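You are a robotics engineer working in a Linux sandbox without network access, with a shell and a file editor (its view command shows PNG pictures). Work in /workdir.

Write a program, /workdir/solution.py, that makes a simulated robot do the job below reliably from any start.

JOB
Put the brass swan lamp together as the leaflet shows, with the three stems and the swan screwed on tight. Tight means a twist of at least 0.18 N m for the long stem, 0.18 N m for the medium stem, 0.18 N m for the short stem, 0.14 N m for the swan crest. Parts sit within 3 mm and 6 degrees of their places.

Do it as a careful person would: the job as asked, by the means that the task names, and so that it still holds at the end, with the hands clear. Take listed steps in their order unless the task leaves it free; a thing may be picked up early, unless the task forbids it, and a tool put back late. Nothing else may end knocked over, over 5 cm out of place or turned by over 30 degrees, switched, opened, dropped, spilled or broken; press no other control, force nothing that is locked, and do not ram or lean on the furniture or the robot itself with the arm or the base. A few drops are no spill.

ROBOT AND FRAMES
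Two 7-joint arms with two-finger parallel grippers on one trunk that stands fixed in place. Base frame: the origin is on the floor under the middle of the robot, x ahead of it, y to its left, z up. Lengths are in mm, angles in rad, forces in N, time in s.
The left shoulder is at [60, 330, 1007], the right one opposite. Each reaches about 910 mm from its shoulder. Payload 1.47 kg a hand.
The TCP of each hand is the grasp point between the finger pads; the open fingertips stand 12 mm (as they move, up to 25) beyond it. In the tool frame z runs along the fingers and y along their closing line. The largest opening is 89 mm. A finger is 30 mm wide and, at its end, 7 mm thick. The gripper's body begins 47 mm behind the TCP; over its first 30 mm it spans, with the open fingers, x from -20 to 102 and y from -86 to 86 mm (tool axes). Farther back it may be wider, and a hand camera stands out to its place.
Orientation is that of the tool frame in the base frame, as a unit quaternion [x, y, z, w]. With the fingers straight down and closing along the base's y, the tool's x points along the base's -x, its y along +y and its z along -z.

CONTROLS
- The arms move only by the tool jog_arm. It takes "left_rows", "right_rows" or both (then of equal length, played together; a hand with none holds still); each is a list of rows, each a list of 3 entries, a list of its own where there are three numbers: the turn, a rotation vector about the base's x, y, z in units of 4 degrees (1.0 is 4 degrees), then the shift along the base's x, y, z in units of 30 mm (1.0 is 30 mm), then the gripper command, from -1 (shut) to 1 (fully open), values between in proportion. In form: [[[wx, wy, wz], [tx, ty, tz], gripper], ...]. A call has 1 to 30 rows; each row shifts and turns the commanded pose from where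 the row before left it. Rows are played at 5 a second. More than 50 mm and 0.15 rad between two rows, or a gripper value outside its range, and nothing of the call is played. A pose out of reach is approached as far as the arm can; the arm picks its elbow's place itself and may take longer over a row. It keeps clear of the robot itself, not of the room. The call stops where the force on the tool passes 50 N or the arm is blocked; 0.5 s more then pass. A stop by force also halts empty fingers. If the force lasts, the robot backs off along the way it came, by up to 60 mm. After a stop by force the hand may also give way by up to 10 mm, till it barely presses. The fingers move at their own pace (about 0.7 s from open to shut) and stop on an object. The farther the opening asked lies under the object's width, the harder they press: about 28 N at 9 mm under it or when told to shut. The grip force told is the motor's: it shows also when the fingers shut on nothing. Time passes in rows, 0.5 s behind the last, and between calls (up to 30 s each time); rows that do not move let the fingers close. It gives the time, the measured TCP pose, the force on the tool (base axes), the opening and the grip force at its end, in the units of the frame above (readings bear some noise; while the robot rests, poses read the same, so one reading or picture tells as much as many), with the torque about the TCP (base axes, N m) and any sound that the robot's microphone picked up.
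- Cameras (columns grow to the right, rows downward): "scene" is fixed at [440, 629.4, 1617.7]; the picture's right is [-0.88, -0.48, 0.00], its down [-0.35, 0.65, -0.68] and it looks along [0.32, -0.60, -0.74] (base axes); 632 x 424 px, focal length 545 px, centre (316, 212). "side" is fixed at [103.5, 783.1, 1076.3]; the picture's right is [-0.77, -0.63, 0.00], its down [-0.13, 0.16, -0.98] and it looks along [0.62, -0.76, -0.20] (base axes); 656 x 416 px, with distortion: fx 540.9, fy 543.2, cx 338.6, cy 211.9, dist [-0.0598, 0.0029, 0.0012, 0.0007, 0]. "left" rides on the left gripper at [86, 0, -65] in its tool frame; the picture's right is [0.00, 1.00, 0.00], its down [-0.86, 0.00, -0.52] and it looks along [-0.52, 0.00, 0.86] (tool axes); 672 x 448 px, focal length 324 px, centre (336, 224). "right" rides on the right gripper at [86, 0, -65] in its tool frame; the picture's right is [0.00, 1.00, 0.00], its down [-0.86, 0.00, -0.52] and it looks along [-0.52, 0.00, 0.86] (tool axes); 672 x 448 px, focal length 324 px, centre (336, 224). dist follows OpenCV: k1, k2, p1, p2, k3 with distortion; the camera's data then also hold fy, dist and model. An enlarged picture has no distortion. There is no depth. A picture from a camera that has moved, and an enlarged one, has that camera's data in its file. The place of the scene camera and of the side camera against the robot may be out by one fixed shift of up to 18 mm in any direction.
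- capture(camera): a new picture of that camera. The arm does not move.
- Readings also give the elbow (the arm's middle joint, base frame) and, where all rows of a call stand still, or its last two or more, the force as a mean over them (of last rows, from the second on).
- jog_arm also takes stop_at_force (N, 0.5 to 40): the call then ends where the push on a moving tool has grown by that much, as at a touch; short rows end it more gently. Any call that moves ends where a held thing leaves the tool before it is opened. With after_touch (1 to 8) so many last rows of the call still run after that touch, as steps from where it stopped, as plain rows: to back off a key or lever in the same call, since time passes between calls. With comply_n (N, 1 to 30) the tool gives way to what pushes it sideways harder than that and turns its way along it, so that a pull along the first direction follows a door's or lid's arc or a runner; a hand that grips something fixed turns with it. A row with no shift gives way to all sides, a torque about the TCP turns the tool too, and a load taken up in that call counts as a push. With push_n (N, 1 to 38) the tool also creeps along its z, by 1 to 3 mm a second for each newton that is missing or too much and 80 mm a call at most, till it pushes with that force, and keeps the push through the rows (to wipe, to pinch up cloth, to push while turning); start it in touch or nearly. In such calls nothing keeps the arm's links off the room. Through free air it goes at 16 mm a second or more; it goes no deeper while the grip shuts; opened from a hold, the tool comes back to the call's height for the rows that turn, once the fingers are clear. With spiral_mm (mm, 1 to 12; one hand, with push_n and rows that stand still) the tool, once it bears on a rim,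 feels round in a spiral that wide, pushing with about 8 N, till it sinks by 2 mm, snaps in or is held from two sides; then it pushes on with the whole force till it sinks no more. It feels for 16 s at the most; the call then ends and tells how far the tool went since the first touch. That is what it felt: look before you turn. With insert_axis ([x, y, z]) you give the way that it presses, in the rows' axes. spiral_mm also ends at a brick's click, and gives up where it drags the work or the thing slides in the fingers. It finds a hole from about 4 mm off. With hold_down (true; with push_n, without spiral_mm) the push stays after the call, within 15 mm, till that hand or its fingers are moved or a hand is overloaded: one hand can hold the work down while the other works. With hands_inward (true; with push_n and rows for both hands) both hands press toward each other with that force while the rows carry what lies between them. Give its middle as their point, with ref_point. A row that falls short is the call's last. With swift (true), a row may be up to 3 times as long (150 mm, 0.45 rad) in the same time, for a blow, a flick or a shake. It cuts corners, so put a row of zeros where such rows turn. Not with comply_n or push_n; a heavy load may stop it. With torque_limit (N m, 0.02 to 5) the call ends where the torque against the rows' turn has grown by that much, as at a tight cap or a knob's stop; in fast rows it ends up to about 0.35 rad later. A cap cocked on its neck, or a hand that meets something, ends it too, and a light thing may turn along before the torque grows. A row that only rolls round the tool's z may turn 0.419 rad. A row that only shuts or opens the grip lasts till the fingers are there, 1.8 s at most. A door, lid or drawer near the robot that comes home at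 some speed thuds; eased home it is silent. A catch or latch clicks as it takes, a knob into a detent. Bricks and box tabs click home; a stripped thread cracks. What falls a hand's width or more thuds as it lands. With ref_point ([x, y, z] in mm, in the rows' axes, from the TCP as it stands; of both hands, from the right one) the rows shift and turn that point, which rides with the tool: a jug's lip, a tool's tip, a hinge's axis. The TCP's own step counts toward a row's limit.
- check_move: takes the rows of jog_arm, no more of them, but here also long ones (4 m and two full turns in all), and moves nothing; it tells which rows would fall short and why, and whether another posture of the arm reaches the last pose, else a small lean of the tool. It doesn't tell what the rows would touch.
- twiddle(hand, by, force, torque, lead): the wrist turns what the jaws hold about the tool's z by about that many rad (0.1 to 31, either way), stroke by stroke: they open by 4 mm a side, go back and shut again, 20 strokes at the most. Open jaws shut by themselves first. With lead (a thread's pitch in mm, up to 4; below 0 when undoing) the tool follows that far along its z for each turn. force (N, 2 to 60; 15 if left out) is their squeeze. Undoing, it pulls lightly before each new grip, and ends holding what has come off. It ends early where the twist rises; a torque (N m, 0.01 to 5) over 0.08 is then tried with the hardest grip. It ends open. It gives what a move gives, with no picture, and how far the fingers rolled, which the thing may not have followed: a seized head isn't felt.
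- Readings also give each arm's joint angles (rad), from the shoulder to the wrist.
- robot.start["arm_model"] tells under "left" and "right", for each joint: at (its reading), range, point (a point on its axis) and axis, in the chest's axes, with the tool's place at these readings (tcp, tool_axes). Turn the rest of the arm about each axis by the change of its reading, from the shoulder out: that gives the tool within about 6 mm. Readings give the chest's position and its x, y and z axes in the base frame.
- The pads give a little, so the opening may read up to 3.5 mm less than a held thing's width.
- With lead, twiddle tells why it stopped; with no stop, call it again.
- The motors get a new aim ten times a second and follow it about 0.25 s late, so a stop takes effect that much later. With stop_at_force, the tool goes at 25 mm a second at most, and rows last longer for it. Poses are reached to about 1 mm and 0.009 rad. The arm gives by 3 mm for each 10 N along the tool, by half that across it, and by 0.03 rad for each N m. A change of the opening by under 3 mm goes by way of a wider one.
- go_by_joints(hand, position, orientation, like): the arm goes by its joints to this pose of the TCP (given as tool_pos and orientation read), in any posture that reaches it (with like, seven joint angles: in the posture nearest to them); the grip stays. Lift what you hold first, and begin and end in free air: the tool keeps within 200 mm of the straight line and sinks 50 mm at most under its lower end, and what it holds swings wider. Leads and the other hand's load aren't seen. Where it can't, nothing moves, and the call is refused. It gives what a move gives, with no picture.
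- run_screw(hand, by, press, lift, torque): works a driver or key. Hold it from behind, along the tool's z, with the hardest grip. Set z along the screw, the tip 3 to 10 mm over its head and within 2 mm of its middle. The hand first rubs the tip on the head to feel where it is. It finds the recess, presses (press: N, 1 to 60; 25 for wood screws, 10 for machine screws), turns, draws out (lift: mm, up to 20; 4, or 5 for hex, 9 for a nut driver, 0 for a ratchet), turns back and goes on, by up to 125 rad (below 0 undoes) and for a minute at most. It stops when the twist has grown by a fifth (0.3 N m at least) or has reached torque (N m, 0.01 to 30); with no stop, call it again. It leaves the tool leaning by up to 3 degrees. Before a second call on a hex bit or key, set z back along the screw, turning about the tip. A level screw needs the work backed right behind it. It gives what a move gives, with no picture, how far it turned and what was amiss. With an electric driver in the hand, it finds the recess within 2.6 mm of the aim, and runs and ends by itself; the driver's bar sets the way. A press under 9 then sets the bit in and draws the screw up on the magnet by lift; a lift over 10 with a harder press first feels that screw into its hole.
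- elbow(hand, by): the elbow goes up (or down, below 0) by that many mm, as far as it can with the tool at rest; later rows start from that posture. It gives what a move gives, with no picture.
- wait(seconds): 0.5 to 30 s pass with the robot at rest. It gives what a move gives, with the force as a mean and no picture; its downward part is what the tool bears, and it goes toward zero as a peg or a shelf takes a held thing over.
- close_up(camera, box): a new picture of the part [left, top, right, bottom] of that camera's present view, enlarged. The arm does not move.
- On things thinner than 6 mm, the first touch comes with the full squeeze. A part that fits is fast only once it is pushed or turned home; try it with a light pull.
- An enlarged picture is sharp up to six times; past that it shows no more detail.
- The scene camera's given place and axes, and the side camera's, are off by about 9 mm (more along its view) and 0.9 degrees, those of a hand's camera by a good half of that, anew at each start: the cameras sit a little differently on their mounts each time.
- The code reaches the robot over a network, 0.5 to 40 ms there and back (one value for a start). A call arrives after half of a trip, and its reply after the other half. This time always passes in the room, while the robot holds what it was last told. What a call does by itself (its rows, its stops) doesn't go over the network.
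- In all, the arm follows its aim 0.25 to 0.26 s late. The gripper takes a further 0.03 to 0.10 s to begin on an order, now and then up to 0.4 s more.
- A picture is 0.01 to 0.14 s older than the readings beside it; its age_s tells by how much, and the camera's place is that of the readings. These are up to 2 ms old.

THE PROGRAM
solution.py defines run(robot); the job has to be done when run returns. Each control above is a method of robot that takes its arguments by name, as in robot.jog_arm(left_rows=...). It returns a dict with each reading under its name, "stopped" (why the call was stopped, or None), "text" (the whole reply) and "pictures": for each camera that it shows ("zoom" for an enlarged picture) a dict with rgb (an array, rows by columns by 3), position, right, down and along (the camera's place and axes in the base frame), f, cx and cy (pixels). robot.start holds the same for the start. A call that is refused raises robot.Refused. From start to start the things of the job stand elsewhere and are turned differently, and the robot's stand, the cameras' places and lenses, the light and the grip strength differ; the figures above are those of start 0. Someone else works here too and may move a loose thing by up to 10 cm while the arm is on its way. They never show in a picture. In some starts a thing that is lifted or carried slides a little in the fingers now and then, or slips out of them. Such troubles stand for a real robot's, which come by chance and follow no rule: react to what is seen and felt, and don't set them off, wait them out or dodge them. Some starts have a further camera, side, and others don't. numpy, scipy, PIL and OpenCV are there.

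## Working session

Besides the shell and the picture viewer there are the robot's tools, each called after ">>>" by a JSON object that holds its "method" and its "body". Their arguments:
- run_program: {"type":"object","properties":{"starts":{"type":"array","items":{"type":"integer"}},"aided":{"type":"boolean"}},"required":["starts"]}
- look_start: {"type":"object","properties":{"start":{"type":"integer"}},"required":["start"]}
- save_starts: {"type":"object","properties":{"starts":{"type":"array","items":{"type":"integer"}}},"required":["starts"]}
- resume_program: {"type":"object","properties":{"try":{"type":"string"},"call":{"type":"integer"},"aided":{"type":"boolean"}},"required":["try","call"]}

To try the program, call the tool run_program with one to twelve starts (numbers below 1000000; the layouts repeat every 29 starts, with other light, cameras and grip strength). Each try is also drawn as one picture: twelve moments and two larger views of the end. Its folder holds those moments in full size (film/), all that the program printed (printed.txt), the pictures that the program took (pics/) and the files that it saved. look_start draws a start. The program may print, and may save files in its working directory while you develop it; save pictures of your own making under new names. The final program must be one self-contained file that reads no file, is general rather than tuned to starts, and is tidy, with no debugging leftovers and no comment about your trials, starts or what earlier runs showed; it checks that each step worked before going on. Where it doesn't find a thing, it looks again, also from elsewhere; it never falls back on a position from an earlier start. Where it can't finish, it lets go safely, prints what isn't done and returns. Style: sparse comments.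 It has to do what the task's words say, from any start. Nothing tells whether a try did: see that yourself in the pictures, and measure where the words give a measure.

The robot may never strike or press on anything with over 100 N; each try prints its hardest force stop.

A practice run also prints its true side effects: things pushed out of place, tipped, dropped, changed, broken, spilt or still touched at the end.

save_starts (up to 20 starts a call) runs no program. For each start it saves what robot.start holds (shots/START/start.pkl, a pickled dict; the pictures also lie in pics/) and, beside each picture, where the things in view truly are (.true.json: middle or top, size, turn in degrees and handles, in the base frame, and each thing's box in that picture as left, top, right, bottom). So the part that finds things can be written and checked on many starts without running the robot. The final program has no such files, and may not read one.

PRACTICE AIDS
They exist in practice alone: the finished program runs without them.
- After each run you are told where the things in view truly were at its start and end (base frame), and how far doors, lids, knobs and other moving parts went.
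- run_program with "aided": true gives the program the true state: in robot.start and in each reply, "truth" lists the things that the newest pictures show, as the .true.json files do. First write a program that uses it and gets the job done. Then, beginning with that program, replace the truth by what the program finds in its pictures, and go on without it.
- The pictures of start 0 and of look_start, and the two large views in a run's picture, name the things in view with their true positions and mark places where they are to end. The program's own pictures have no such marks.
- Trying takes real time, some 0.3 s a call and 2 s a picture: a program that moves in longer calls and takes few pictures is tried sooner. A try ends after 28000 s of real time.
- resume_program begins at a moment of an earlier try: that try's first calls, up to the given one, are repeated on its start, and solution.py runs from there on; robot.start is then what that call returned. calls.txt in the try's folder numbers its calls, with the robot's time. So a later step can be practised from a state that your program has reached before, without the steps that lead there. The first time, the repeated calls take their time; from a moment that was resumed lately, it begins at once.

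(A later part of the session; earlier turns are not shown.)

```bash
            origin = spot - rot @ shape.middle * [1, 1, 0] - UP * (shape.cloud @ rot[2]).min()
            yield from scene.placings(arm, name, hold, [Pose(origin, rot)], 25, opening)

    def set_aside(self, arm, keep_free=()):
        """Sets the held part down on free felt."""
        name = arm.load
        with self.carrying(arm):
            placing = next(self.stagings(arm, name, arm.hold, arm.clear_opening, keep_free), None)
            if placing is None:
                raise Trouble(f"there is no room to set the {name} down")
            pose, above, out = placing
            self.go(arm, above)
            arm.feel(pose.pos - UP * 10, 3, 1.5)
        self.release(arm, out.pos - pose.pos)

    def release(self, arm, exit_way):
        self.scene.parts[arm.load] = arm.pose @ arm.hold
        arm.load, arm.exit = None, exit_way
        self.let_go(arm)

    def move_aside(self, name, keep_free=()):
        plan = self.choose_grasp(name, self.scene.parts[name], lambda *held: self.stagings(*held, keep_free))
        if plan is None:
            raise Trouble(f"no hand can take the {name}")
        self.take(name, *plan)
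        self.lift(name, plan[0])
        self.look_at_load(plan[0])
        self.set_aside(plan[0], keep_free)

    # ------------------------------------------------------------ the steps

    def best_site(self, *ignored):
        """The cost and place of the best site that the foot can be slid to in a straight line."""
        foot, taken = self.scene.parts[FOOT].pos, self.scene.footprints(FOOT, *ignored)
        passage = min(SHAPES[FOOT].radius + 8, np.linalg.norm(taken - foot, axis=1).min() - 1)

        def cost(site):
            near, far = sorted(self.distances(site))
            crowd = max(0, 105 - np.linalg.norm(taken - site, axis=1).min())
            edge = max(0, 25 - self.scene.inset(site))
            slide = 15 + 0.1 * norm(site - foot) if site is not foot else 0
            return (1000 * (near > SCREW_REACH) + max(0, near - EASY_REACH) + 0.5 * max(0, far - SCREW_REACH)
                    + 0.5 * crowd + 5 * edge + slide)

        sites = sorted([foot, *self.scene.felt_spots(55, 10)], key=cost)
        site = next(site for site in sites if line_gap(taken, foot, site) > passage)
        return cost(site), site

    def place_foot(self):
        """Slides the foot, which is too heavy to lift, to where both hands can work on it."""
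        scene = self.scene
        for _ in range(5):
            self.locate(FOOT)
            cost, site = self.best_site()
            foot = scene.parts[FOOT].pos
            note("site", foot, site, cost, self.distances(site))
            if norm(site - foot) > 1:
                self.slide_foot(site)
            elif cost < 1000:
                return
            else:
                site = self.best_site(*ORDER)[1]
                blocker = min(ORDER[1:], key=lambda name: line_gap(scene.cloud([name]), foot, site))
                self.locate(blocker)
                self.move_aside(blocker, [ring(r, 0) + place for place in np.linspace(foot, site, 4) for r in (30, 75)])
        raise Trouble("the foot is out of reach")

    def slide_foot(self, site):
        scene = self.scene
        foot = scene.parts[FOOT]
        shift = (site - foot.pos) * [1, 1, 0]

        def ends(arm, name, hold, opening):
            halfway = foot.shifted(shift / 2) @ hold.inverse()
            free = scene.clearance(arm, halfway, opening, scene.obstacles(FOOT)) > 10
            return scene.placings(arm, name, hold, [foot.shifted(shift)] if free else [], 0, opening)

        plan = self.choose_grasp(FOOT, foot, ends)
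        if plan is None:
            raise Trouble("no hand can slide the foot")
        arm = plan[0]
        self.take(FOOT, *plan)
        start = arm.pose.pos
        blocked = arm.feel(start + shift, 35)
        note("slid", arm.pose.pos - start, shift, arm.reading("wrist_force"), arm.opening, self.link.state["stopped"])
        scene.parts[FOOT] = foot.shifted((arm.pose.pos - start) * [1, 1, 0])
        arm.move(arm.pose.shifted(-2 * unit(shift)))
        self.let_go(arm)
        if blocked:
            raise Trouble("the foot would not slide")

    def add(self, name):
        if name not in self.scene.built:
            arm = next((arm for arm in self.arms if arm.load), None) or self.fetch(name)
            self.put_on(arm, name)
            self.check_seated(arm, name, THREAD_DEPTH * SHAPES[name].screwed)
        if SHAPES[name].screwed:
            self.screw(name)

    def fetch(self, name):
        for _ in range(3):
            self.locate(name)
            plan = self.choose_grasp(name, self.scene.parts[name], self.scene.seatings)
            if plan:
                self.take(name, *plan)
                self.lift(name, plan[0])
                return plan[0]
            self.move_aside(name)
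        raise Trouble(f"no hand can bring the {name} to the lamp")

    def hover(self, arm, name):
        """Brings the held part over the stud. Returns the tool's pose for it seated, and the way out."""
        def seating():
            for pose, above, out in itertools.islice(self.scene.seatings(arm, name, arm.hold, arm.clear_opening), 6):
                if arm.can_follow(arm.path([above, pose])):
                    return pose, above, out
            return None

        placing = self.look_at_load(arm) and seating()
        if not placing:
            self.set_aside(arm)
            raise Trouble(f"the {name} sat badly in the fingers")
        pose, above, out = placing
        target, lift = pose @ arm.hold, above.pos - pose.pos
        self.go(arm, above)
        self.look_at_load(arm)
        shift, support = self.fit_lamp([arm.look()], (6, 4, 2.5, 1.5))
        note("lampcheck", shift, support)
        if support < 0.4 or norm(shift) > 3:
            self.inspect_lamp(arm)
            raise Trouble("the lamp was no longer where it had been")
        arm.settle((target @ arm.hold.inverse()).shifted(lift - UP * (HOVER - 5)), 0.4)
        return target @ arm.hold.inverse(), out.pos - pose.pos

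    def put_on(self, arm, name):
        allowance = 2.0 if SHAPES[name].screwed else 3.0
        with self.carrying(arm):
            seated, exit_way = self.hover(arm, name)
            start = arm.pose
            touched = arm.feel(seated.pos - UP * 4, 3, 1.2)
            note("touch", name, arm.pose @ arm.hold, touched, arm.pose.pos - seated.pos, arm.reading("wrist_force"))
            if arm.pose.pos[2] > seated.pos[2] + allowance:
                r = arm.jog([arm.pose] * 3, push_n=5, spiral_mm=4, insert_axis=[0, 0, -1])
                note("spiral", r, arm.pose.pos - seated.pos, arm.reading("wrist_force"))
            miss = arm.pose.pos - seated.pos
            if not touched or miss[2] > allowance or norm(miss[:2]) > 6:
                arm.move(Pose([*arm.pose.pos[:2], start.pos[2] + HOVER - 5], arm.pose.rot), 6)
                self.inspect_lamp(arm)
                raise Trouble(f"the {name} did not go onto the stud")
        self.release(arm, exit_way)

    def check_seated(self, arm, name, height):
        """Looks whether the part stands on the lamp at this height above its seat."""
        scene, shape = self.scene, SHAPES[name]
        scene.built = ORDER[:ORDER.index(name) + 1]
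        scene.parts[name] = Pose(scene.seat(name) + UP * height, levelled(scene.parts[name], 0).rot)
        views = self.inspect_lamp(arm)
        pose, support = fit(self.only(views, name), shape, scene.parts[name], (6, 4, 2.5, 1.5, 1), (1, 1, 6, 0.02, 0.02, 0.3))
        miss = pose.pos - scene.parts[name].pos
        note("seated", name, pose, support, miss)
        if support < 0.4 or norm(miss) > 5:
            scene.built.pop()
            raise Trouble(f"the {name} does not sit on the lamp")
        scene.parts[name].rot = levelled(pose, 0).rot
        return miss[2]

    def screw(self, name):
        scene, shape = self.scene, SHAPES[name]
        arm = self.nearest(scene.seat(name))
        part, obstacles = scene.parts[name], scene.obstacles(name)
        if name == SWAN:
            opening, tips = 72, 0.0
            roll = (bearing(part.rot[:, 0]) - bearing(part.pos - arm.shoulder)) % np.pi + np.pi
            roll = np.clip(roll, np.pi, TURN - 0.3)
        else:
            opening, tips, roll = shape.width + 16, shape.band[0] - 10, 1.5 * np.pi
        grasp = arm.upright(part.pos + UP * (tips + finger_reach(shape.width)), roll)
        out = scene.way_out(arm, grasp, opening, name, part, obstacles)
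        if out is None:
            raise Trouble(f"no hand can turn the {name}")
        self.go(arm, out)
        arm.fingers(opening)
        arm.exit, arm.clear_opening = out.pos - grasp.pos, opening
        if arm.feel(grasp.pos, 4):
            raise Trouble(f"the fingers met something on their way to the {name}")
        arm.settle(grasp, 0.4)
        self.turn(arm, name, grasp, opening)
        self.let_go(arm)
        self.check_seated(arm, name, 0)

    def turn(self, arm, name, grasp, opening):
        if name == SWAN:
            raise SystemExit
        for _ in range(3):
            reply = self.link.call("twiddle", hand=arm.name, by=31, force=20, torque=0.45, lead=PITCH)
            note("twiddle", reply["stopped"], reply.get("fingers rolled"), reply.get("strokes"), arm.pose.pos - grasp.pos)
            if reply["stopped"]:
                break


def run(robot):
    Job(robot).run()
E
python3 - <<'E'
s=open('/workdir/src/a_models.py').read()
s=s.replace("import copy","import contextlib\nimport copy")
s=s.replace('''

# ---------------------------------------------------------------- the parts''','''

def levelled(pose, height):
    """The pose stood upright at this height."""
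    return Pose([*pose.pos[:2], height], rotation(swing(pose.rot[:, 2], UP)) @ pose.rot)


# ---------------------------------------------------------------- the parts''')
open('/workdir/src/a_models.py','w').write(s)
E
cat > t_log.py <<'E'


# ---- development wrapper
import pickle, traceback, time
np.set_printoptions(precision=2, suppress=True, linewidth=250, legacy='1.25')
_T = {}; _N = [0]; _LOG = []
def _fmt(x):
    if isinstance(x, Pose): return f"<{x.pos} tilt {np.degrees(x.tilt):.1f} yaw {np.degrees(bearing(x.rot[:,0])):.0f}>"
    if isinstance(x, (float, np.floating)): return f"{x:.2f}"
    if isinstance(x, (list, tuple)): return "(" + ", ".join(map(_fmt, x)) + ")"
    return str(x)
def note(*a):
    s = f"[{_N[0]}] " + " ".join(map(_fmt, a))
    if len(a) > 2 and isinstance(a[1], str) and a[1] in _T and isinstance(a[2], Pose):
        t = _T[a[1]]; c = a[2].apply([0.7 * (a[1] == SWAN), -5.2 * (a[1] == BOWL), SHAPES[a[1]].height / 2])
        s += f" ERR {c - t['centre']} tilt {t['tilt']} yaw {t['yaw']}"
    open("notes.txt", "a").write(s + "\n")
def _wrap(job):
    inner = job.link.call
    def call(c, **k):
        r = inner(c, **k); _N[0] += 1
        for t in r.get("truth", []): _T[t["name"].replace("five-spout ", "")] = t
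        _LOG.append((c, k, {**r, "pictures": {n: {**p, "rgb": cv2.imencode(".png", p["rgb"])[1]} for n, p in r["pictures"].items()}}))
        if c != "check_move" and any(w in r["text"] for w in ("sound", "thud", "crack", "heard")): note("SOUND", [l for l in r["text"].split("\n") if any(w in l for w in ("sound", "thud", "crack", "heard"))])
        return r
    job.link.call = call
def run(robot):
    job = Job(robot); _wrap(job); t = time.process_time()
    try: job.run()
    except BaseException: print(traceback.format_exc()[-600:]); note(traceback.format_exc())
    note("end", job.link.state["time"], "cpu", time.process_time() - t)
    pickle.dump((dict(robot.start), _LOG), open("log.pkl", "wb"))
E
./build.sh t_log.py
```

```text
(no output)
```

>>> {"method": "run_program", "body": {"starts": [0,13], "aided": true}}

```text
start 0: the program ran to its end; ended at 383 s after 185 calls; force stops 0; side effects: none; picture: runs/010_start0/film.png
truly, at the start (base frame, mm): lamp foot middle [559.0, -68.0, 789.0], turned 38.0 degrees; drip dish middle [750.0, 151.0, 767.0], turned -90.0 degrees; lotus collar middle [615.0, 241.0, 764.0], turned -90.0 degrees; five-spout oil bowl middle [744.0, -219.0, 769.0], turned -90.0 degrees; long stem middle [628.0, 104.0, 806.0], turned 76.0 degrees; medium stem middle [707.0, 44.0, 801.0], turned 103.0 degrees; short stem middle [783.0, -303.0, 779.0], turned -90.0 degrees; swan crest middle [550.0, -293.0, 785.0], turned 155.0 degrees; green felt board middle [685.0, -29.0, 753.0], turned -90.0 degrees
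truly, at the end (base frame, mm): lamp foot middle [559.0, -68.0, 789.0], turned 38.0 degrees; drip dish middle [559.0, -69.0, 802.0], turned -137.0 degrees; lotus collar middle [615.0, 241.0, 764.0], turned -90.0 degrees; five-spout oil bowl middle [744.0, -219.0, 769.0], turned -90.0 degrees; long stem middle [559.0, -68.0, 859.0], turned 41.0 degrees; medium stem middle [707.0, 44.0, 801.0], turned 103.0 degrees; short stem middle [783.0, -303.0, 779.0], turned -90.0 degrees; swan crest middle [550.0, -293.0, 785.0], turned 155.0 degrees
Trying again: no hand can take the lotus collar.
Trying again: no hand can take the lotus collar.
Trying again: no hand can take the lotus collar.
Trying again: no hand can take the lotus collar.
Trying again: no hand can take the lotus collar.
Trying again: no hand can take the lotus collar.
Stopped: no hand can take the lotus collar. Not done: lotus collar, medium stem, oil bowl, short stem, swan crest.

start 13: the program ran to its end; ended at 902 s after 401 calls; force stops 0; side effects: none; picture: runs/010_start13/film.png
truly, at the start (base frame, mm): lamp foot middle [571.0, 79.0, 789.0], turned -90.0 degrees; drip dish middle [586.0, 259.0, 767.0], turned -90.0 degrees; lotus collar middle [452.0, 349.0, 764.0], turned -90.0 degrees; five-spout oil bowl middle [581.0, -111.0, 769.0], turned -90.0 degrees; long stem middle [535.0, -25.0, 806.0], turned 2.0 degrees; medium stem middle [371.0, -25.0, 801.0], turned 162.0 degrees; short stem middle [497.0, -270.0, 779.0], turned -169.0 degrees; swan crest middle [363.0, -207.0, 785.0], turned -105.0 degrees; green felt board middle [521.0, 79.0, 753.0], turned -90.0 degrees
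truly, at the end (base frame, mm): lamp foot middle [571.0, 79.0, 789.0], turned -91.0 degrees; drip dish middle [571.0, 79.0, 802.0], turned -123.0 degrees; lotus collar middle [571.0, 80.0, 892.0], turned -122.0 degrees; five-spout oil bowl middle [566.0, 76.0, 964.0], turned -52.0 degrees; long stem middle [571.0, 79.0, 859.0], turned -41.0 degrees; medium stem middle [571.0, 79.0, 941.0], turned 159.0 degrees; short stem middle [571.0, 79.0, 996.0], turned -155.0 degrees; swan crest middle [569.0, 80.0, 1041.0], turned -28.0 degrees; green felt board middle [521.0, 79.0, 753.0], turned -90.0 degrees; swan lamp leaflet middle [888.0, 217.0, 873.0], turned -84.0 degrees
Traceback (most recent call last):
  File "solution.py", line 1486, in run
    try: job.run()
         ~~~~~~~^^
  File "solution.py", line 987, in run
    self.attempt(self.add, name)
    ~~~~~~~~~~~~^^^^^^^^^^^^^^^^
  File "solution.py", line 1000, in attempt
    return step(*arguments)
  File "solution.py", line 1353, in add
    self.screw(name)
    ~~~~~~~~~~^^^^^^
  File "solution.py", line 1442, in screw
    self.turn(arm, name, grasp, opening)
    ~~~~~~~~~^^^^^^^^^^^^^^^^^^^^^^^^^^^
  File "solution.py", line 1448, in turn
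    raise SystemExit
SystemExit
```

```bash
cd /workdir && cut -c1-230 runs/010_start13/notes.txt; head -5 runs/010_start0/notes.txt | cut -c1-400;  grep -a "lotus" runs/010_start0/notes.txt | head -5
```

```text
[43] calibrate True (drip dish, lotus collar, long stem, lamp foot, oil bowl, medium stem, short stem, swan crest) 0.88 (([ 4.16 -5.93 -5.62], [-0.09 -0.26  0.45]), ([ 4.71 -1.24  8.33], [0.34 0.17 0.1 ]))
[43] calibrate False (short stem, lotus collar, medium stem, drip dish, lamp foot, long stem, swan crest, oil bowl) 0.88 (([ 4.19 -5.92 -5.64], [-0.1  -0.27  0.45]), ([ 4.72 -1.24  8.3 ], [0.34 0.17 0.1 ]))
[43] board [522.    79.   757.93] [152. 421.] ([ 450.   -180.    757.93], [ 566.   -162.    757.93], [ 564.   -158.    757.93], [ 588.   -158.    757.93], [ 596.   -156.    757.93], [ 556.   -146.    757.93], [ 612.   -150.    757
[43] seen lamp foot <[570.96  78.8  757.93] tilt 0.0 yaw 1> ERR [-0.04 -0.2  -0.07] tilt 0 yaw -90.0
[43] seen drip dish <[586.19 259.17 757.93] tilt 0.0 yaw 3> ERR [ 0.19  0.17 -0.07] tilt 0 yaw -90.0
[43] seen long stem <[534.87 -25.24 757.93] tilt 0.0 yaw -4> ERR [-0.13 -0.24 -0.07] tilt 0 yaw 2.0
[43] seen lotus collar <[451.14 349.16 757.93] tilt 0.0 yaw 29> ERR [-0.86  0.16 -0.07] tilt 0 yaw -90.0
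[43] seen medium stem <[370.78 -25.05 757.93] tilt 0.0 yaw -5> ERR [-0.22 -0.05 -0.07] tilt 0 yaw 162.0
[43] seen oil bowl <[ 585.6  -111.26  757.93] tilt 0.0 yaw 54> ERR [ 8.8  -3.31 -0.07] tilt 0 yaw -90.0
[43] seen short stem <[ 496.54 -270.38  757.93] tilt 0.0 yaw 1> ERR [-0.46 -0.38  0.43] tilt 0 yaw -169.0
[43] seen swan crest <[ 362.61 -208.08  757.93] tilt 0.0 yaw -106> ERR [-0.58 -1.76 -0.3 ] tilt 0 yaw -105.0
[51] locate lamp foot <[570.79  78.98 758.51] tilt 0.2 yaw 6> 1.00 2 ERR [-0.33  0.02  0.51] tilt 0 yaw -90.0
[51] located lamp foot <[570.8   78.95 757.99] tilt 0.0 yaw 6> ERR [-0.2  -0.05 -0.01] tilt 0 yaw -90.0
[51] site [570.8   78.95 757.99] [570.8   78.95 757.99] 18.56 (569.29, 654.35)
[57] locate drip dish <[586.06 258.97 758.04] tilt 0.3 yaw 1> 0.95 2 ERR [ 0.02 -0.05  0.04] tilt 0 yaw -90.0
[57] located drip dish <[586.12 259.02 757.94] tilt 0.0 yaw 2> ERR [ 0.11  0.02 -0.06] tilt 0 yaw -90.0
[58] grasp drip dish left (-3.11, [0. 0.]) 3.31 [ 0.    0.   29.11] 50 place (2.62, [-0.  0.]) 3.07
[63] confirm drip dish <[585.51 259.34 757.78] tilt 0.1 yaw 2> 0.91 [-0.6   0.32 -0.16] ERR [-0.5   0.35 -0.22] tilt 0 yaw -90.0
[65] confirm drip dish <[585.28 259.05 758.23] tilt 0.1 yaw 2> 1.00 [-0.84  0.03  0.29] ERR [-0.74  0.04  0.23] tilt 0 yaw -90.0
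[66] gripped 25.90 (-0.40, -1.40, 0.70) [0.29 0.58 0.35]
[68] inhand drip dish <[584.37 259.45 782.61] tilt 0.2 yaw 3> 1.00 [-1.01 -1.21 -0.06] [-0.03  0.19 -0.55] 25.90 ERR [-0.66  0.44 -0.39] tilt 0 yaw -90.0
[72] inhand drip dish <[572.16  79.8  835.72] tilt 0.1 yaw -31> 0.99 [ 0.2  -0.36 -0.12] [-0.02 -0.22  0.75] 25.90 ERR [-0.84  0.83  0.72] tilt 0 yaw -123.0
[73] lampcheck [-0.08  0.3   0.  ] 1.00
[80] touch drip dish <[571.42  78.3  818.92] tilt 0.1 yaw -30> True [ 0.65 -0.6  25.93] (0.30, 0.10, -2.60) ERR [-0.57  0.32 -0.08] tilt 0 yaw -122.0
[81] spiral stopped in row 3 (left hand): it sank and bears again, or is held from two sides; the commanded pose is now the measured one [-0.55 -0.2   0.03] (0.50, -0.30, -2.40)
[91] lamp lamp foot <[570.98  79.05 757.99] tilt 0.0 yaw 0> 0.91 left 2 [0.18 0.1  0.  ] ERR [-0.02  0.05 -0.01] tilt 0 yaw -90.0
[91] seated drip dish <[570.92  78.55 793.42] tilt 0.2 yaw -29> 0.89 [-0.06 -0.5   0.42] ERR [-0.11  0.55  0.42] tilt 0 yaw -122.0
[99] locate long stem <[534.9  -25.27 758.4 ] tilt 0.1 yaw -6> 0.97 2 ERR [-0.14 -0.21  0.4 ] tilt 0 yaw 2.0
[99] located long stem <[534.73 -25.31 757.95] tilt 0.0 yaw -6> ERR [-0.27 -0.31 -0.05] tilt 0 yaw 2.0
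[100] grasp long stem right (-2.06, [ 0. -0.]) 3.65 [-0.   0.  79.2] 54 place (-2.49, [ 0. -0.]) 3.12
[104] confirm long stem <[534.51 -25.21 757.76] tilt 0.1 yaw -6> 0.95 [-0.22  0.1  -0.19] ERR [-0.55 -0.32 -0.24] tilt 0 yaw 2.0
[106] confirm long stem <[534.71 -25.42 758.05] tilt 0.1 yaw -6> 0.94 [-0.03 -0.11  0.1 ] ERR [-0.32 -0.48  0.05] tilt 0 yaw 2.0
[107] gripped 29.60 (-0.40, 0.80, -0.30) [0.47 0.31 0.15]
[109] inhand long stem <[535.33 -24.55 782.27] tilt 0.1 yaw -7> 0.92 [ 0.06  0.05 -0.02] [-0.01  0.02  1.3 ] 29.60 ERR [-0.65  0.35  0.27] tilt 0 yaw 2.0
[113] inhand long stem <[568.36  80.19 835.16] tilt 0.7 yaw -31> 0.85 [ 0.36 -0.17  0.01] [0.02 0.65 0.42] 29.60 ERR [-0.02 -0.3   0.15] tilt 0 yaw -22.0
[114] lampcheck [-0.21 -0.47  0.  ] 1.00
[120] touch long stem <[570.09  77.72 816.08] tilt 0.7 yaw -30> True [-0.16 -0.79  0.07] (0.70, 0.00, -4.20) ERR [-0.47 -0.95  0.08] tilt 0 yaw -21.0
[129] lamp lamp foot <[571.32  78.68 757.99] tilt 0.0 yaw 0> 0.94 right 2 [ 0.34 -0.37 -0.  ] ERR [ 0.32 -0.32 -0.01] tilt 0 yaw -90.0
[129] seated long stem <[571.17  78.94 816.06] tilt 0.1 yaw -30> 0.96 [-0.16  0.26  0.07] ERR [ 0.24 -0.13  0.06] tilt 0 yaw -21.0
[141] twiddle None 20.07 7 [-0.02  0.12 -4.59]
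[142] twiddle the twist at the wrist rose to the torque asked for 5.62 4 [-0.32  0.52 -5.19]
[151] lamp lamp foot <[570.62  79.54 757.99] tilt 0.0 yaw 0> 0.97 left 2 [-0.71  0.86  0.  ] ERR [-0.38  0.54 -0.01] tilt 0 yaw -91.0
[151] seated long stem <[570.63  79.63 811.32] tilt 0.0 yaw -29> 0.95 [0.01 0.09 0.33] ERR [-0.37  0.64  0.32] tilt 0 yaw -40.0
[157] locate lotus collar <[451.37 349.24 758.38] tilt 0.2 yaw 30> 0.97 2 ERR [-0.63  0.27  0.38] tilt 0 yaw -90.0
[157] located lotus collar <[451.39 349.28 757.98] tilt 0.0 yaw 30> ERR [-0.61  0.28 -0.02] tilt 0 yaw -90.0
[158] grasp lotus collar left (-3.01, [ 0. -0.]) 3.22 [-0.   -0.   25.11] 72 place (2.75, [0. 0.]) 3.20
[162] confirm lotus collar <[451.11 349.4  758.18] tilt 0.2 yaw 30> 1.00 [-0.28  0.12  0.2 ] ERR [-0.88  0.38  0.18] tilt 0 yaw -90.0
[164] confirm lotus collar <[450.94 349.33 758.13] tilt 0.1 yaw 30> 1.00 [-0.45  0.06  0.14] ERR [-1.06  0.33  0.13] tilt 0 yaw -90.0
[165] gripped 49.60 (0.20, 0.20, 0.10) [1.21 0.32 0.9 ]
[167] inhand lotus collar <[450.53 350.25 782.8 ] tilt 0.2 yaw 30> 1.00 [-0.64 -0.86 -0.22] [ 0.16 -0.19  0.08] 49.60 ERR [-0.44  0.23 -0.2 ] tilt 0 yaw -90.0
[171] inhand lotus collar <[569.14  78.96 920.94] tilt 0.4 yaw -0> 0.99 [ 0.39 -0.31 -0.04] [0.18 0.18 0.11] 49.60 ERR [ 0.11  0.94 -0.06] tilt 1 yaw -120.0
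[172] lampcheck [ 0.26  0.08 -0.  ] 0.95
[179] touch lotus collar <[570.52  79.98 886.24] tilt 0.2 yaw -0> True [-0.21  0.43  0.25] (0.90, -1.20, -1.50) ERR [-0.5  -0.03  0.24] tilt 1 yaw -120.0
[188] lamp lamp foot <[570.8   79.65 757.99] tilt 0.0 yaw 0> 0.95 left 2 [0.19 0.11 0.  ] ERR [-0.2   0.65 -0.01] tilt 0 yaw -91.0
[188] seated lotus collar <[571.    80.21 886.27] tilt 0.2 yaw -0> 0.94 [0.2  0.56 0.28] ERR [-0.01  0.19  0.27] tilt 0 yaw -121.0
[196] locate medium stem <[370.95 -25.19 758.39] tilt 0.1 yaw -5> 0.94 2 ERR [-0.02 -0.29  0.39] tilt 0 yaw 162.0
[196] located medium stem <[370.96 -25.25 757.96] tilt 0.0 yaw -6> ERR [-0.04 -0.25 -0.04] tilt 0 yaw 162.0
[199] grasp medium stem left (2.25, [-0.  0.]) 3.10 [-0.    0.   60.28] 52 place (2.62, [0. 0.]) 3.07
[206] confirm medium stem <[371.1  -24.43 757.81] tilt 0.3 yaw -6> 0.95 [ 0.14  0.81 -0.16] ERR [-0.04  0.7  -0.19] tilt 0 yaw 162.0
[208] confirm medium stem <[370.88 -24.36 758.23] tilt 0.2 yaw -6> 0.99 [-0.08  0.89  0.26] ERR [-0.21  0.72  0.23] tilt 0 yaw 162.0
[209] gripped 27.60 (-0.90, 0.50, 0.80) [-0.46 -0.05 -0.84]
[211] inhand medium stem <[370.01 -24.5  782.51] tilt 0.3 yaw -4> 0.89 [-1.09 -0.07  0.06] [ 0.44  0.46 -1.7 ] 27.60 ERR [-0.23  1.44 -0.49] tilt 1 yaw 162.0
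[215] inhand medium stem <[571.65  81.16 921.5 ] tilt 0.6 yaw 17> 0.90 [ 0.21 -0.87 -0.19] [ 0.41  0.32 -1.81] 27.60 ERR [-0.8   1.13  0.5 ] tilt 1 yaw -179.0
[216] lampcheck [0.14 0.04 0.  ] 0.88
[223] touch medium stem <[570.13  79.34 902.91] tilt 0.3 yaw 15> True [-0.68  0.04 -0.08] (0.20, 0.50, -2.70) ERR [-0.87  0.59 -0.09] tilt 0 yaw 179.0
[232] lamp lamp foot <[570.77  79.63 757.99] tilt 0.0 yaw 0> 0.94 left 2 [-0.04 -0.02 -0.  ] ERR [-0.23  0.63 -0.01] tilt 0 yaw -91.0
[232] seated medium stem <[570.81  79.57 903.1 ] tilt 0.1 yaw 15> 0.96 [ 0.04 -0.06  0.11] ERR [-0.21  0.65  0.1 ] tilt 0 yaw 179.0
[240] twiddle None 20.59 7 [ 0.33 -0.73 -4.17]
[241] twiddle the twist at the wrist rose to the torque asked for 7.52 5 [ 0.53 -0.13 -5.37]
[250] lamp lamp foot <[570.44  79.47 757.99] tilt 0.0 yaw 0> 0.92 left 2 [-0.33 -0.16 -0.  ] ERR [-0.56  0.47 -0.01] tilt 0 yaw -91.0
[250] seated medium stem <[570.43  79.36 898.05] tilt 0.0 yaw 13> 0.95 [-0.01 -0.11  0.05] ERR [-0.58  0.38  0.05] tilt 0 yaw 160.0
[258] locate oil bowl <[ 585.89 -111.45  758.26] tilt 0.4 yaw 54> 0.89 2 ERR [ 9.03 -3.49  0.29] tilt 0 yaw -90.0
[258] located oil bowl <[ 585.84 -111.51  757.96] tilt 0.0 yaw 54> ERR [ 9.04 -3.57 -0.04] tilt 0 yaw -90.0
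[261] grasp oil bowl left (1.73, [ 0. -0.]) 2.42 [ 0.   -0.   32.61] 39 place (2.88, [-0. -0.]) 3.34
[267] confirm oil bowl <[ 585.58 -110.29  758.06] tilt 0.1 yaw 54> 1.00 [-0.26  1.22  0.1 ] ERR [ 8.77 -2.33  0.07] tilt 0 yaw -90.0
[269] confirm oil bowl <[ 585.76 -110.09  758.23] tilt 0.2 yaw 54> 1.00 [-0.07  1.42  0.27] ERR [ 8.95 -2.17  0.23] tilt 0 yaw -90.0
[270] gripped 25.60 (-0.50, 0.30, -0.40) [ 0.17  0.21 -0.97]
[272] inhand oil bowl <[ 586.08 -110.58  783.19] tilt 0.1 yaw 54> 0.99 [-1.7  -0.31 -0.24] [ 0.09  0.02 -0.05] 25.60 ERR [ 9.3  -1.64  0.18] tilt 0 yaw -90.0
[276] inhand oil bowl <[571.46  81.58 996.09] tilt 0.4 yaw 105> 0.96 [ 0.24 -0.54 -0.09] [ 0.16  0.16 -0.01] 25.60 ERR [7.44 6.84 0.12] tilt 1 yaw -39.0
[277] lampcheck [0.12 0.47 0.  ] 0.91
[282] touch oil bowl <[570.46  79.39 982.88] tilt 0.1 yaw 105> True [-0.04 -0.08 29.89] (0.10, 0.40, -2.10) ERR [ 7.45  5.75 -0.11] tilt 0 yaw -39.0
[283] spiral stopped in row 3 (left hand): it sank and bears again, or is held from two sides; the commanded pose is now the measured one [ 0.16 -0.58 -0.21] (1.20, -0.50, -0.70)
[292] lamp lamp foot <[570.46  79.35 757.99] tilt 0.0 yaw 0> 0.58 left 2 [ 0.02 -0.12  0.  ] ERR [-0.54  0.35 -0.01] tilt 0 yaw -91.0
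[292] seated oil bowl <[570.    79.44 953.61] tilt 0.3 yaw 93> 0.79 [-0.46  0.09  0.62] ERR [9.26 3.67 0.58] tilt 0 yaw -52.0
[300] locate short stem <[ 496.49 -270.18  758.08] tilt 0.1 yaw 7> 0.99 2 ERR [-0.47 -0.18  0.58] tilt 0 yaw -169.0
[300] located short stem <[ 496.53 -270.18  757.95] tilt 0.0 yaw 8> ERR [-0.47 -0.18  0.45] tilt 0 yaw -169.0
[301] grasp short stem right (-3.01, [0.13 0.02]) 3.14 [-3.89  0.   39.77] 46 place (-2.36, [0.09 0.09]) 3.26
[305] confirm short stem <[ 496.18 -270.1   757.8 ] tilt 0.0 yaw 8> 1.00 [-0.35  0.07 -0.15] ERR [-0.82 -0.11  0.3 ] tilt 0 yaw -169.0
[307] confirm short stem <[ 495.74 -270.16  757.93] tilt 0.4 yaw 7> 1.00 [-0.79  0.02 -0.02] ERR [-1.41 -0.2   0.43] tilt 0 yaw -169.0
[308] gripped 21.00 (-0.10, -0.10, -0.50) [-0.95  0.45  0.61]
[310] inhand short stem <[ 496.18 -270.91  781.81] tilt 1.0 yaw 12> 1.00 [-0.44 -0.33  0.18] [-0.09  0.72 -4.36] 21.00 ERR [-1.12  0.29 -0.69] tilt 1 yaw -169.0
[315] inhand short stem <[570.38  79.35 996.81] tilt 0.6 yaw 46> 1.00 [ 0.53 -0.21  0.05] [-0.03  0.36 -1.3 ] 21.00 ERR [-0.85  0.3  -0.69] tilt 1 yaw -136.0
[316] lampcheck [-0.   0.1  0. ] 0.90
[323] touch short stem <[570.95  79.73 981.19] tilt 0.4 yaw 45> True [0.72 0.52 1.2 ] (-1.50, -0.70, -1.10) ERR [-0.93 -0.2  -0.31] tilt 3 yaw -138.0
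[333] lamp lamp foot <[570.58  79.09 757.99] tilt 0.0 yaw 0> 0.76 right 2 [ 0.12 -0.26  0.  ] ERR [-0.42  0.09 -0.01] tilt 0 yaw -91.0
[333] seated short stem <[570.62  79.11 980.21] tilt 0.1 yaw 44> 1.00 [0.04 0.02 0.21] ERR [-0.35  0.11  0.71] tilt 0 yaw -139.0
[343] twiddle None 20.42 7 [-0.48  0.11 -2.81]
[344] twiddle it turns too hard, or the strokes slip, at about 0.31 N m 5.58 4 [ 0.32 -0.19 -4.31]
[353] lamp lamp foot <[570.31  79.66 757.99] tilt 0.0 yaw 0> 0.75 left 2 [-0.27  0.57  0.  ] ERR [-0.69  0.66 -0.01] tilt 0 yaw -91.0
[353] seated short stem <[570.46  79.69 975.26] tilt 0.0 yaw 45> 1.00 [0.15 0.03 0.26] ERR [-0.54  0.69  0.76] tilt 0 yaw -155.0
[361] locate swan crest <[ 362.75 -208.17  758.14] tilt 0.1 yaw -105> 0.96 2 ERR [-0.38 -1.88 -0.1 ] tilt 0 yaw -105.0
[361] located swan crest <[ 362.84 -208.18  757.95] tilt 0.0 yaw -105> ERR [-0.35 -1.86 -0.29] tilt 0 yaw -105.0
[364] grasp swan crest left (1.30, [-0.  0.]) 2.36 [-0.    0.   26.82] 51 place (2.62, [ 0. -0.]) 3.07
[369] confirm swan crest <[ 362.61 -207.76  758.11] tilt 0.5 yaw -104> 0.96 [-0.23  0.42  0.16] ERR [-0.35 -1.52 -0.12] tilt 0 yaw -105.0
[371] confirm swan crest <[ 362.7  -208.23  758.76] tilt 0.7 yaw -105> 0.95 [-0.13 -0.04  0.82] ERR [-0.42 -1.57  0.54] tilt 0 yaw -105.0
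[372] gripped 27.20 (-0.30, -0.80, -0.60) [ 1.06 -1.22 -0.97]
[374] inhand swan crest <[ 362.35 -209.25  786.89] tilt 1.1 yaw -106> 0.71 [ 1.02  0.48 -3.14] [ 0.11 -1.21  0.86] 27.20 ERR [-2.01 -3.43  2.63] tilt 3 yaw -105.0
[379] inhand swan crest <[ 571.75   78.07 1032.27] tilt 0.7 yaw -30> 0.79 [1.38 0.99 0.47] [0.15 0.73 0.37] 27.20 ERR [ 4.03 -2.18  2.04] tilt 2 yaw -29.0
[380] lampcheck [0.16 0.17 0.  ] 0.90
[384] touch swan crest <[ 569.62   80.33 1020.15] tilt 0.1 yaw -30> True [-0.73  0.72  6.15] (0.40, -0.10, 0.10) ERR [ 5.18 -1.97  1.92] tilt 2 yaw -29.0
[385] spiral stopped in row 3 (left hand): it sank and bears again, or is held from two sides; the commanded pose is now the measured one [ 2.47 -1.78  1.95] (2.40, 0.60, 0.60)
[395] lamp lamp foot <[570.27  79.46 757.99] tilt 0.0 yaw 0> 0.79 left 2 [-0.04 -0.2   0.  ] ERR [-0.73  0.46 -0.01] tilt 0 yaw -91.0
[395] seated swan crest <[ 570.39   79.25 1014.36] tilt 0.1 yaw -28> 0.89 [ 0.12 -0.21  0.37] ERR [ 1.99 -1.04  0.13] tilt 0 yaw -28.0
[401] Traceback (most recent call last):
  File "solution.py", line 1486, in run
    try: job.run()
         ~~~~~~~^^
  File "solution.py", line 987, in run
    self.attempt(self.add, name)
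    ~~~~~~~~~~~~^^^^^^^^^^^^^^^^
  File "solution.py", line 1000, in attempt
    return step(*arguments)
  File "solution.py", line 1353, in add
    self.screw(name)
    ~~~~~~~~~~^^^^^^
  File "solution.py", line 1442, in screw
    self.turn(arm, name, grasp, opening)
    ~~~~~~~~~^^^^^^^^^^^^^^^^^^^^^^^^^^^
  File "solution.py", line 1448, in turn
    raise SystemExit
SystemExit

[401] end 901.80 cpu 42.87
[43] calibrate True (short stem, lamp foot, long stem, medium stem, oil bowl, lotus collar, drip dish, swan crest) 0.82 (([-1.67 -0.23 -8.25], [-0.18  0.2  -0.37]), ([ 2.15 -5.98 -1.99], [0.23 1.24 0.03]))
[43] calibrate False (short stem, medium stem, lamp foot, long stem, oil bowl, swan crest, drip dish, lotus collar) 0.82 (([-1.63 -0.19 -8.29], [-0.17  0.19 -0.37]), ([ 2.16 -5.97 -1.99], [0.23 1.23 0.03]))
[43] board [683.   -29.   759.25] [151. 421.] ([ 614.   -288.    759.25], [ 742.   -262.    759.25], [ 750.   -260.    759.25], [ 770.   -254.    759.25], [ 724.   -250.    759.25], [ 614.   -200.    759.25], [708.    28.   759.25], [694.   132.   759.25], [614.   140.   759.25], [690.   144.   759.25], [690.   152.   759.25], [690.   160.   759.25], [692.   166.   759.25], [694.   172.   759.25],
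[43] seen lamp foot <[557.91 -67.93 759.25] tilt 0.0 yaw -0> ERR [-1.09  0.07  1.25] tilt 0 yaw 38.0
[43] seen drip dish <[748.31 150.57 759.25] tilt 0.0 yaw 3> ERR [-1.69 -0.43  1.25] tilt 0 yaw -90.0
[43] calibrate True (short stem, lamp foot, long stem, medium stem, oil bowl, lotus collar, drip dish, swan crest) 0.82 (([-1.67 -0.23 -8.25], [-0.18  0.2  -0.37]), ([ 2.15 -5.98 -1.99], [0.23 1.24 0.03]))
[43] calibrate False (short stem, medium stem, lamp foot, long stem, oil bowl, swan crest, drip dish, lotus collar) 0.82 (([-1.63 -0.19 -8.29], [-0.17  0.19 -0.37]), ([ 2.16 -5.97 -1.99], [0.23 1.23 0.03]))
[43] seen lotus collar <[614.19 240.72 759.25] tilt 0.0 yaw 0> ERR [-0.81 -0.28  1.25] tilt 0 yaw -90.0
[147] locate lotus collar <[614.12 241.1  758.14] tilt 0.2 yaw 0> 0.85 2 ERR [-0.88  0.12  0.14] tilt 0 yaw -90.0
[147] located lotus collar <[614.17 240.77 759.2 ] tilt 0.0 yaw -0> ERR [-0.83 -0.23  1.2 ] tilt 0 yaw -90.0
```

```bash
cd /workdir && wc -l src/* | tail -7; sed -n '338,345p;398,402p' runs/010_start13/calls.txt | cut -c1-150; cat > solution.py <<'E'
import numpy as np
from scipy.spatial.transform import Rotation as R
def run(robot):
    S=[robot.start]; h='left'
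    def yaw(): 
        m=R.from_quat(S[0][h+'_orientation']).as_matrix(); return np.arctan2(m[1,0],m[0,0])
    def jog(rows,**k):
        S[0]=robot.jog_arm(left_rows=rows,**k); return S[0]
    def roll(a,g,step,dz=0,still=0,**k):
        n=int(abs(a)/step)+1
        return jog([[[0,0,np.degrees(a/n)/4],[0,0,dz/n/30],g]]*n+[[[0,0,0],[0,0,0],g]]*still,**k)
    def tr():
        r=robot.capture(camera=h); return [(t['name'][:4],t['yaw'],t['centre'][2]) for t in r['truth'] if t['name'] in ('swan crest','short stem','lamp foot')]
    def pr(t):
        r=S[0]; print(t,round(np.degrees(yaw()),1),r[h+'_joint angles'][6],r[h+'_tool_pos'],r[h+'_wrist_force'],r[h+'_moment'][2],r[h+'_opening'],r[h+'_finger_force'],r['stopped'],[l for l in r['text'].split('\n') if 'sound' in l])
    Z=[0,0,0]; op=2*72/89-1
    print(tr())
    for k in range(10):
        jog([[Z,Z,-1]]); 
        if k<2: pr('grip')
        if k==8: break
        r=roll(-np.pi,-1,0.3,-0.625,torque_limit=0.1); pr('roll')
        if r['stopped']: break
        jog([[Z,Z,op]]); roll(np.pi,op,0.4)
    print(tr())
    for k in range(14):
        roll(-0.05,-1,0.03,still=2); pr('slow'); print(tr())
    jog([[Z,Z,op]]); print(tr())
E
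```

```text
  198 src/a_models.py
  331 src/b_vision.py
  191 src/c_arm.py
  231 src/d_plan.py
  506 src/e_job.py
 1457 total
338 687.3 s jog_arm
339 690.4 s jog_arm
340 691.1 s jog_arm
341 691.9 s jog_arm
342 692.6 s jog_arm
343 754.4 s twiddle
344 789.9 s twiddle
345 790.9 s jog_arm
398 895.6 s jog_arm
399 900.3 s jog_arm
400 901.0 s jog_arm
401 901.8 s jog_arm
```

>>> {"method": "resume_program", "body": {"try": "010_start13", "call": 401, "aided": true}}

```text
start 13: the program ran to its end; ended at 978 s after 62 calls; force stops 0; side effects: none; picture: runs/011_start13/film.png
truly, at the start (base frame, mm): lamp foot middle [571.0, 79.0, 789.0], turned -90.0 degrees; drip dish middle [586.0, 259.0, 767.0], turned -90.0 degrees; lotus collar middle [452.0, 349.0, 764.0], turned -90.0 degrees; five-spout oil bowl middle [581.0, -111.0, 769.0], turned -90.0 degrees; long stem middle [535.0, -25.0, 806.0], turned 2.0 degrees; medium stem middle [371.0, -25.0, 801.0], turned 162.0 degrees; short stem middle [497.0, -270.0, 779.0], turned -169.0 degrees; swan crest middle [363.0, -207.0, 785.0], turned -105.0 degrees; green felt board middle [521.0, 79.0, 753.0], turned -90.0 degrees
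truly, at the end (base frame, mm): lamp foot middle [571.0, 79.0, 789.0], turned -92.0 degrees; drip dish middle [571.0, 79.0, 802.0], turned -124.0 degrees; lotus collar middle [571.0, 80.0, 892.0], turned -125.0 degrees; five-spout oil bowl middle [566.0, 77.0, 964.0], turned -57.0 degrees; long stem middle [571.0, 79.0, 859.0], turned -42.0 degrees; medium stem middle [571.0, 79.0, 941.0], turned 156.0 degrees; short stem middle [571.0, 79.0, 996.0], turned -165.0 degrees; swan crest middle [569.0, 80.0, 1036.0], turned -38.0 degrees; green felt board middle [521.0, 79.0, 753.0], turned -90.0 degrees; swan lamp leaflet middle [888.0, 217.0, 873.0], turned -84.0 degrees
 [570.7, 78.9, 1031.0] [-0.1, -0.7, 0.1] -0.12 26.3 28.0 stopped in row 11 (left hand): the torque grew by the amount asked; the commanded pose is now the measured one []
[('lamp', -91.0, 789.0), ('shor', -155.0, 996.0), ('swan', -14.0, 1036.0)]
slow -37.4 -0.14 [570.7, 78.9, 1031.0] [-0.5, -0.3, 0.2] 0.14 26.3 27.7 None []
[('lamp', -91.0, 789.0), ('shor', -155.0, 996.0), ('swan', -16.0, 1036.0)]
slow -40.2 -0.187 [570.7, 78.9, 1030.9] [-0.6, 0.0, 0.0] 0.09 26.3 28.0 None []
[('lamp', -91.0, 789.0), ('shor', -155.0, 996.0), ('swan', -19.0, 1036.0)]
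slow -42.9 -0.232 [570.7, 78.9, 1030.9] [0.4, -0.6, -0.4] 0.12 26.3 27.9 None []
[('lamp', -91.0, 789.0), ('shor', -155.0, 996.0), ('swan', -21.0, 1036.0)]
slow -45.6 -0.281 [570.7, 78.9, 1030.9] [-0.4, -0.1, -0.2] 0.14 26.3 27.7 None []
[('lamp', -91.0, 789.0), ('shor', -156.0, 996.0), ('swan', -24.0, 1036.0)]
slow -48.7 -0.332 [570.7, 78.9, 1030.9] [0.9, -0.1, -0.2] 0.17 26.1 28.1 None []
[('lamp', -91.0, 789.0), ('shor', -156.0, 996.0), ('swan', -26.0, 1036.0)]
slow -51.5 -0.379 [570.7, 78.9, 1030.9] [-0.5, -0.4, -0.4] 0.15 26.1 27.4 None []
[('lamp', -92.0, 789.0), ('shor', -157.0, 996.0), ('swan', -29.0, 1036.0)]
slow -54.4 -0.428 [570.6, 78.9, 1030.9] [-0.4, 0.6, 0.1] 0.19 26.1 27.2 None []
[('lamp', -92.0, 789.0), ('shor', -157.0, 996.0), ('swan', -30.0, 1036.0)]
slow -57.1 -0.475 [570.6, 78.9, 1030.9] [0.2, -0.6, -0.2] 0.19 26.1 28.0 None []
[('lamp', -92.0, 789.0), ('shor', -158.0, 996.0), ('swan', -31.0, 1036.0)]
slow -60.0 -0.524 [570.7, 78.8, 1030.9] [-0.2, 0.3, -0.1] 0.22 26.1 28.3 None []
[('lamp', -92.0, 789.0), ('shor', -159.0, 996.0), ('swan', -33.0, 1036.0)]
slow -62.8 -0.571 [570.7, 78.8, 1030.8] [-0.7, 0.3, 0.3] 0.23 26.1 27.9 None []
[('lamp', -92.0, 789.0), ('shor', -161.0, 996.0), ('swan', -34.0, 1036.0)]
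slow -65.6 -0.62 [570.6, 78.9, 1030.7] [0.4, -1.3, -0.1] 0.22 26.4 28.1 None []
[('lamp', -92.0, 789.0), ('shor', -161.0, 996.0), ('swan', -35.0, 1036.0)]
slow -68.7 -0.672 [570.6, 78.9, 1030.6] [0.2, -0.5, 0.4] 0.15 26.4 27.4 None []
[('lamp', -92.0, 789.0), ('shor', -162.0, 996.0), ('swan', -36.0, 1036.0)]
slow -71.4 -0.723 [570.6, 79.2, 1030.6] [-1.0, -2.5, 0.2] 0.21 26.4 27.6 None []
[('lamp', -92.0, 789.0), ('shor', -163.0, 996.0), ('swan', -36.0, 1036.0)]
slow -74.2 -0.764 [570.6, 79.2, 1030.5] [0.1, -0.8, 2.5] 0.27 26.4 28.0 None []
[('lamp', -92.0, 789.0), ('shor', -165.0, 996.0), ('swan', -38.0, 1036.0)]
[('lamp', -92.0, 789.0), ('shor', -165.0, 996.0), ('swan', -38.0, 1036.0)]
```

```bash
cd /workdir && head -12 runs/011_start13/printed.txt | cut -c1-140; cat > texp.py <<'E'
import numpy as np
from scipy.spatial.transform import Rotation as R
def run(robot):
    S=[robot.start]; h='left'; F=open('o.txt','w')
    def print(*a): F.write(' '.join(map(str,a))+'\n'); F.flush()
    def yaw(): 
        m=R.from_quat(S[0][h+'_orientation']).as_matrix(); return np.arctan2(m[1,0],m[0,0])
    def jog(rows,**k):
        S[0]=robot.jog_arm(left_rows=rows,**k); return S[0]
    def roll(a,g,step,dz=0,still=0,**k):
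        n=int(abs(a)/step)+1
        return jog([[[0,0,np.degrees(a/n)/4],[0,0,dz/n/30],g]]*n+[[[0,0,0],[0,0,0],g]]*still,**k)
    def tr():
        r=robot.capture(camera=h); return [int(t['yaw']) for t in r['truth'] if 'stem' in t['name'] or 'foot' in t['name']]
    def pr(t,*a):
        r=S[0]; print(t,round(np.degrees(yaw()),1),r[h+'_tool_pos'][2],r[h+'_wrist_force'],r[h+'_moment'][2],r[h+'_opening'],r[h+'_finger_force'],(r['stopped'] or '')[-60:],*a)
    Z=[0,0,0]; op=2*40/89-1
#BODY
E
cat > tmp/body.py <<'E'
    print(tr())
    jog([[Z,[0,0,-3/30],op]]*5)
    S[0]=robot.twiddle(hand=h,by=31,force=20,lead=1.25,torque=0.05); pr('tw',S[0]['fingers rolled'],tr())
    S[0]=robot.twiddle(hand=h,by=4.4,force=20,lead=1.25); pr('tw',S[0]['fingers rolled'],tr())
    print(S[0][h+'_joint angles'])
    roll(1.5-S[0][h+'_joint angles'][6],op,0.4)
    jog([[Z,Z,-1]])
    for k in range(22):
        roll(-0.06,-1,0.03); pr('slow',tr(),[robot.wait(seconds=0.5)[h+'_moment'][2] for _ in range(4)])
    print([robot.wait(seconds=3)[h+'_moment'][2] for _ in range(4)])
    roll(-0.6,-1,0.3); pr('fast',tr())
    jog([[Z,Z,op]]); print(tr(),[robot.wait(seconds=0.5)[h+'_moment'][2] for _ in range(4)])
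    for k in range(2):
        S[0]=robot.twiddle(hand=h,by=1,force=60,torque=0.5); pr('tw',S[0]['fingers rolled'],S[0]['strokes'],tr())
E
cat texp.py tmp/body.py > solution.py
```

```text
[('lamp', -91.0, 789.0), ('shor', -155.0, 996.0), ('swan', -28.0, 1041.0)]
grip 136.7 2.831 [570.2, 79.9, 1039.0] [0.4, 0.8, 0.6] 0.01 26.8 27.6 None []
roll -43.7 -0.239 [571.0, 78.7, 1038.7] [2.3, -3.0, 0.4] 0.02 26.4 28.1 None []
grip 136.7 2.829 [570.7, 79.3, 1038.0] [0.2, -0.5, 0.3] -0.01 26.5 27.9 None []
roll -43.5 -0.239 [570.8, 78.9, 1037.4] [-0.5, -1.9, 1.4] 0.0 26.5 27.9 None []
roll -43.7 -0.246 [570.6, 79.0, 1036.8] [1.5, -1.6, 1.9] 0.03 26.2 27.9 None []
roll -43.8 -0.251 [570.6, 79.1, 1035.2] [1.3, -2.6, 1.1] 0.06 26.3 27.0 None []
roll -43.4 -0.244 [571.0, 78.9, 1034.3] [2.8, -0.5, 0.0] 0.04 26.5 27.9 None []
roll -43.1 -0.239 [570.9, 78.7, 1033.0] [0.0, -0.7, 0.2] 0.02 26.5 27.6 None []
roll -43.3 -0.23 [570.8, 79.0, 1031.9] [0.1, -0.3, 0.1] 0.03 26.2 27.9 None []
roll -35.2 -0.101 [570.7, 78.9, 1031.0] [-0.1, -0.7, 0.1] -0.12 26.3 28.0 stopped in row 11 (left hand): the torque grew by the amount asked
[('lamp', -91.0, 789.0), ('shor', -155.0, 996.0), ('swan', -14.0, 1036.0)]
```

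>>> {"method": "resume_program", "body": {"try": "010_start13", "call": 342, "aided": true}}

```text
start 13: the program ran to its end; ended at 939 s after 156 calls; force stops 0; side effects: none; picture: runs/012_start13/film.png
truly, at the start (base frame, mm): lamp foot middle [571.0, 79.0, 789.0], turned -90.0 degrees; drip dish middle [586.0, 259.0, 767.0], turned -90.0 degrees; lotus collar middle [452.0, 349.0, 764.0], turned -90.0 degrees; five-spout oil bowl middle [581.0, -111.0, 769.0], turned -90.0 degrees; long stem middle [535.0, -25.0, 806.0], turned 2.0 degrees; medium stem middle [371.0, -25.0, 801.0], turned 162.0 degrees; short stem middle [497.0, -270.0, 779.0], turned -169.0 degrees; swan crest middle [363.0, -207.0, 785.0], turned -105.0 degrees; green felt board middle [521.0, 79.0, 753.0], turned -90.0 degrees
truly, at the end (base frame, mm): lamp foot middle [572.0, 78.0, 789.0], turned -91.0 degrees; drip dish middle [572.0, 78.0, 802.0], turned -123.0 degrees; lotus collar middle [572.0, 79.0, 892.0], turned -122.0 degrees; five-spout oil bowl middle [567.0, 75.0, 964.0], turned -52.0 degrees; long stem middle [572.0, 78.0, 859.0], turned -41.0 degrees; medium stem middle [572.0, 78.0, 941.0], turned 160.0 degrees; short stem middle [572.0, 78.0, 996.0], turned -149.0 degrees; swan crest middle [363.0, -207.0, 785.0], turned -105.0 degrees; green felt board middle [521.0, 79.0, 753.0], turned -90.0 degrees; swan lamp leaflet middle [888.0, 217.0, 873.0], turned -84.0 degrees
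```

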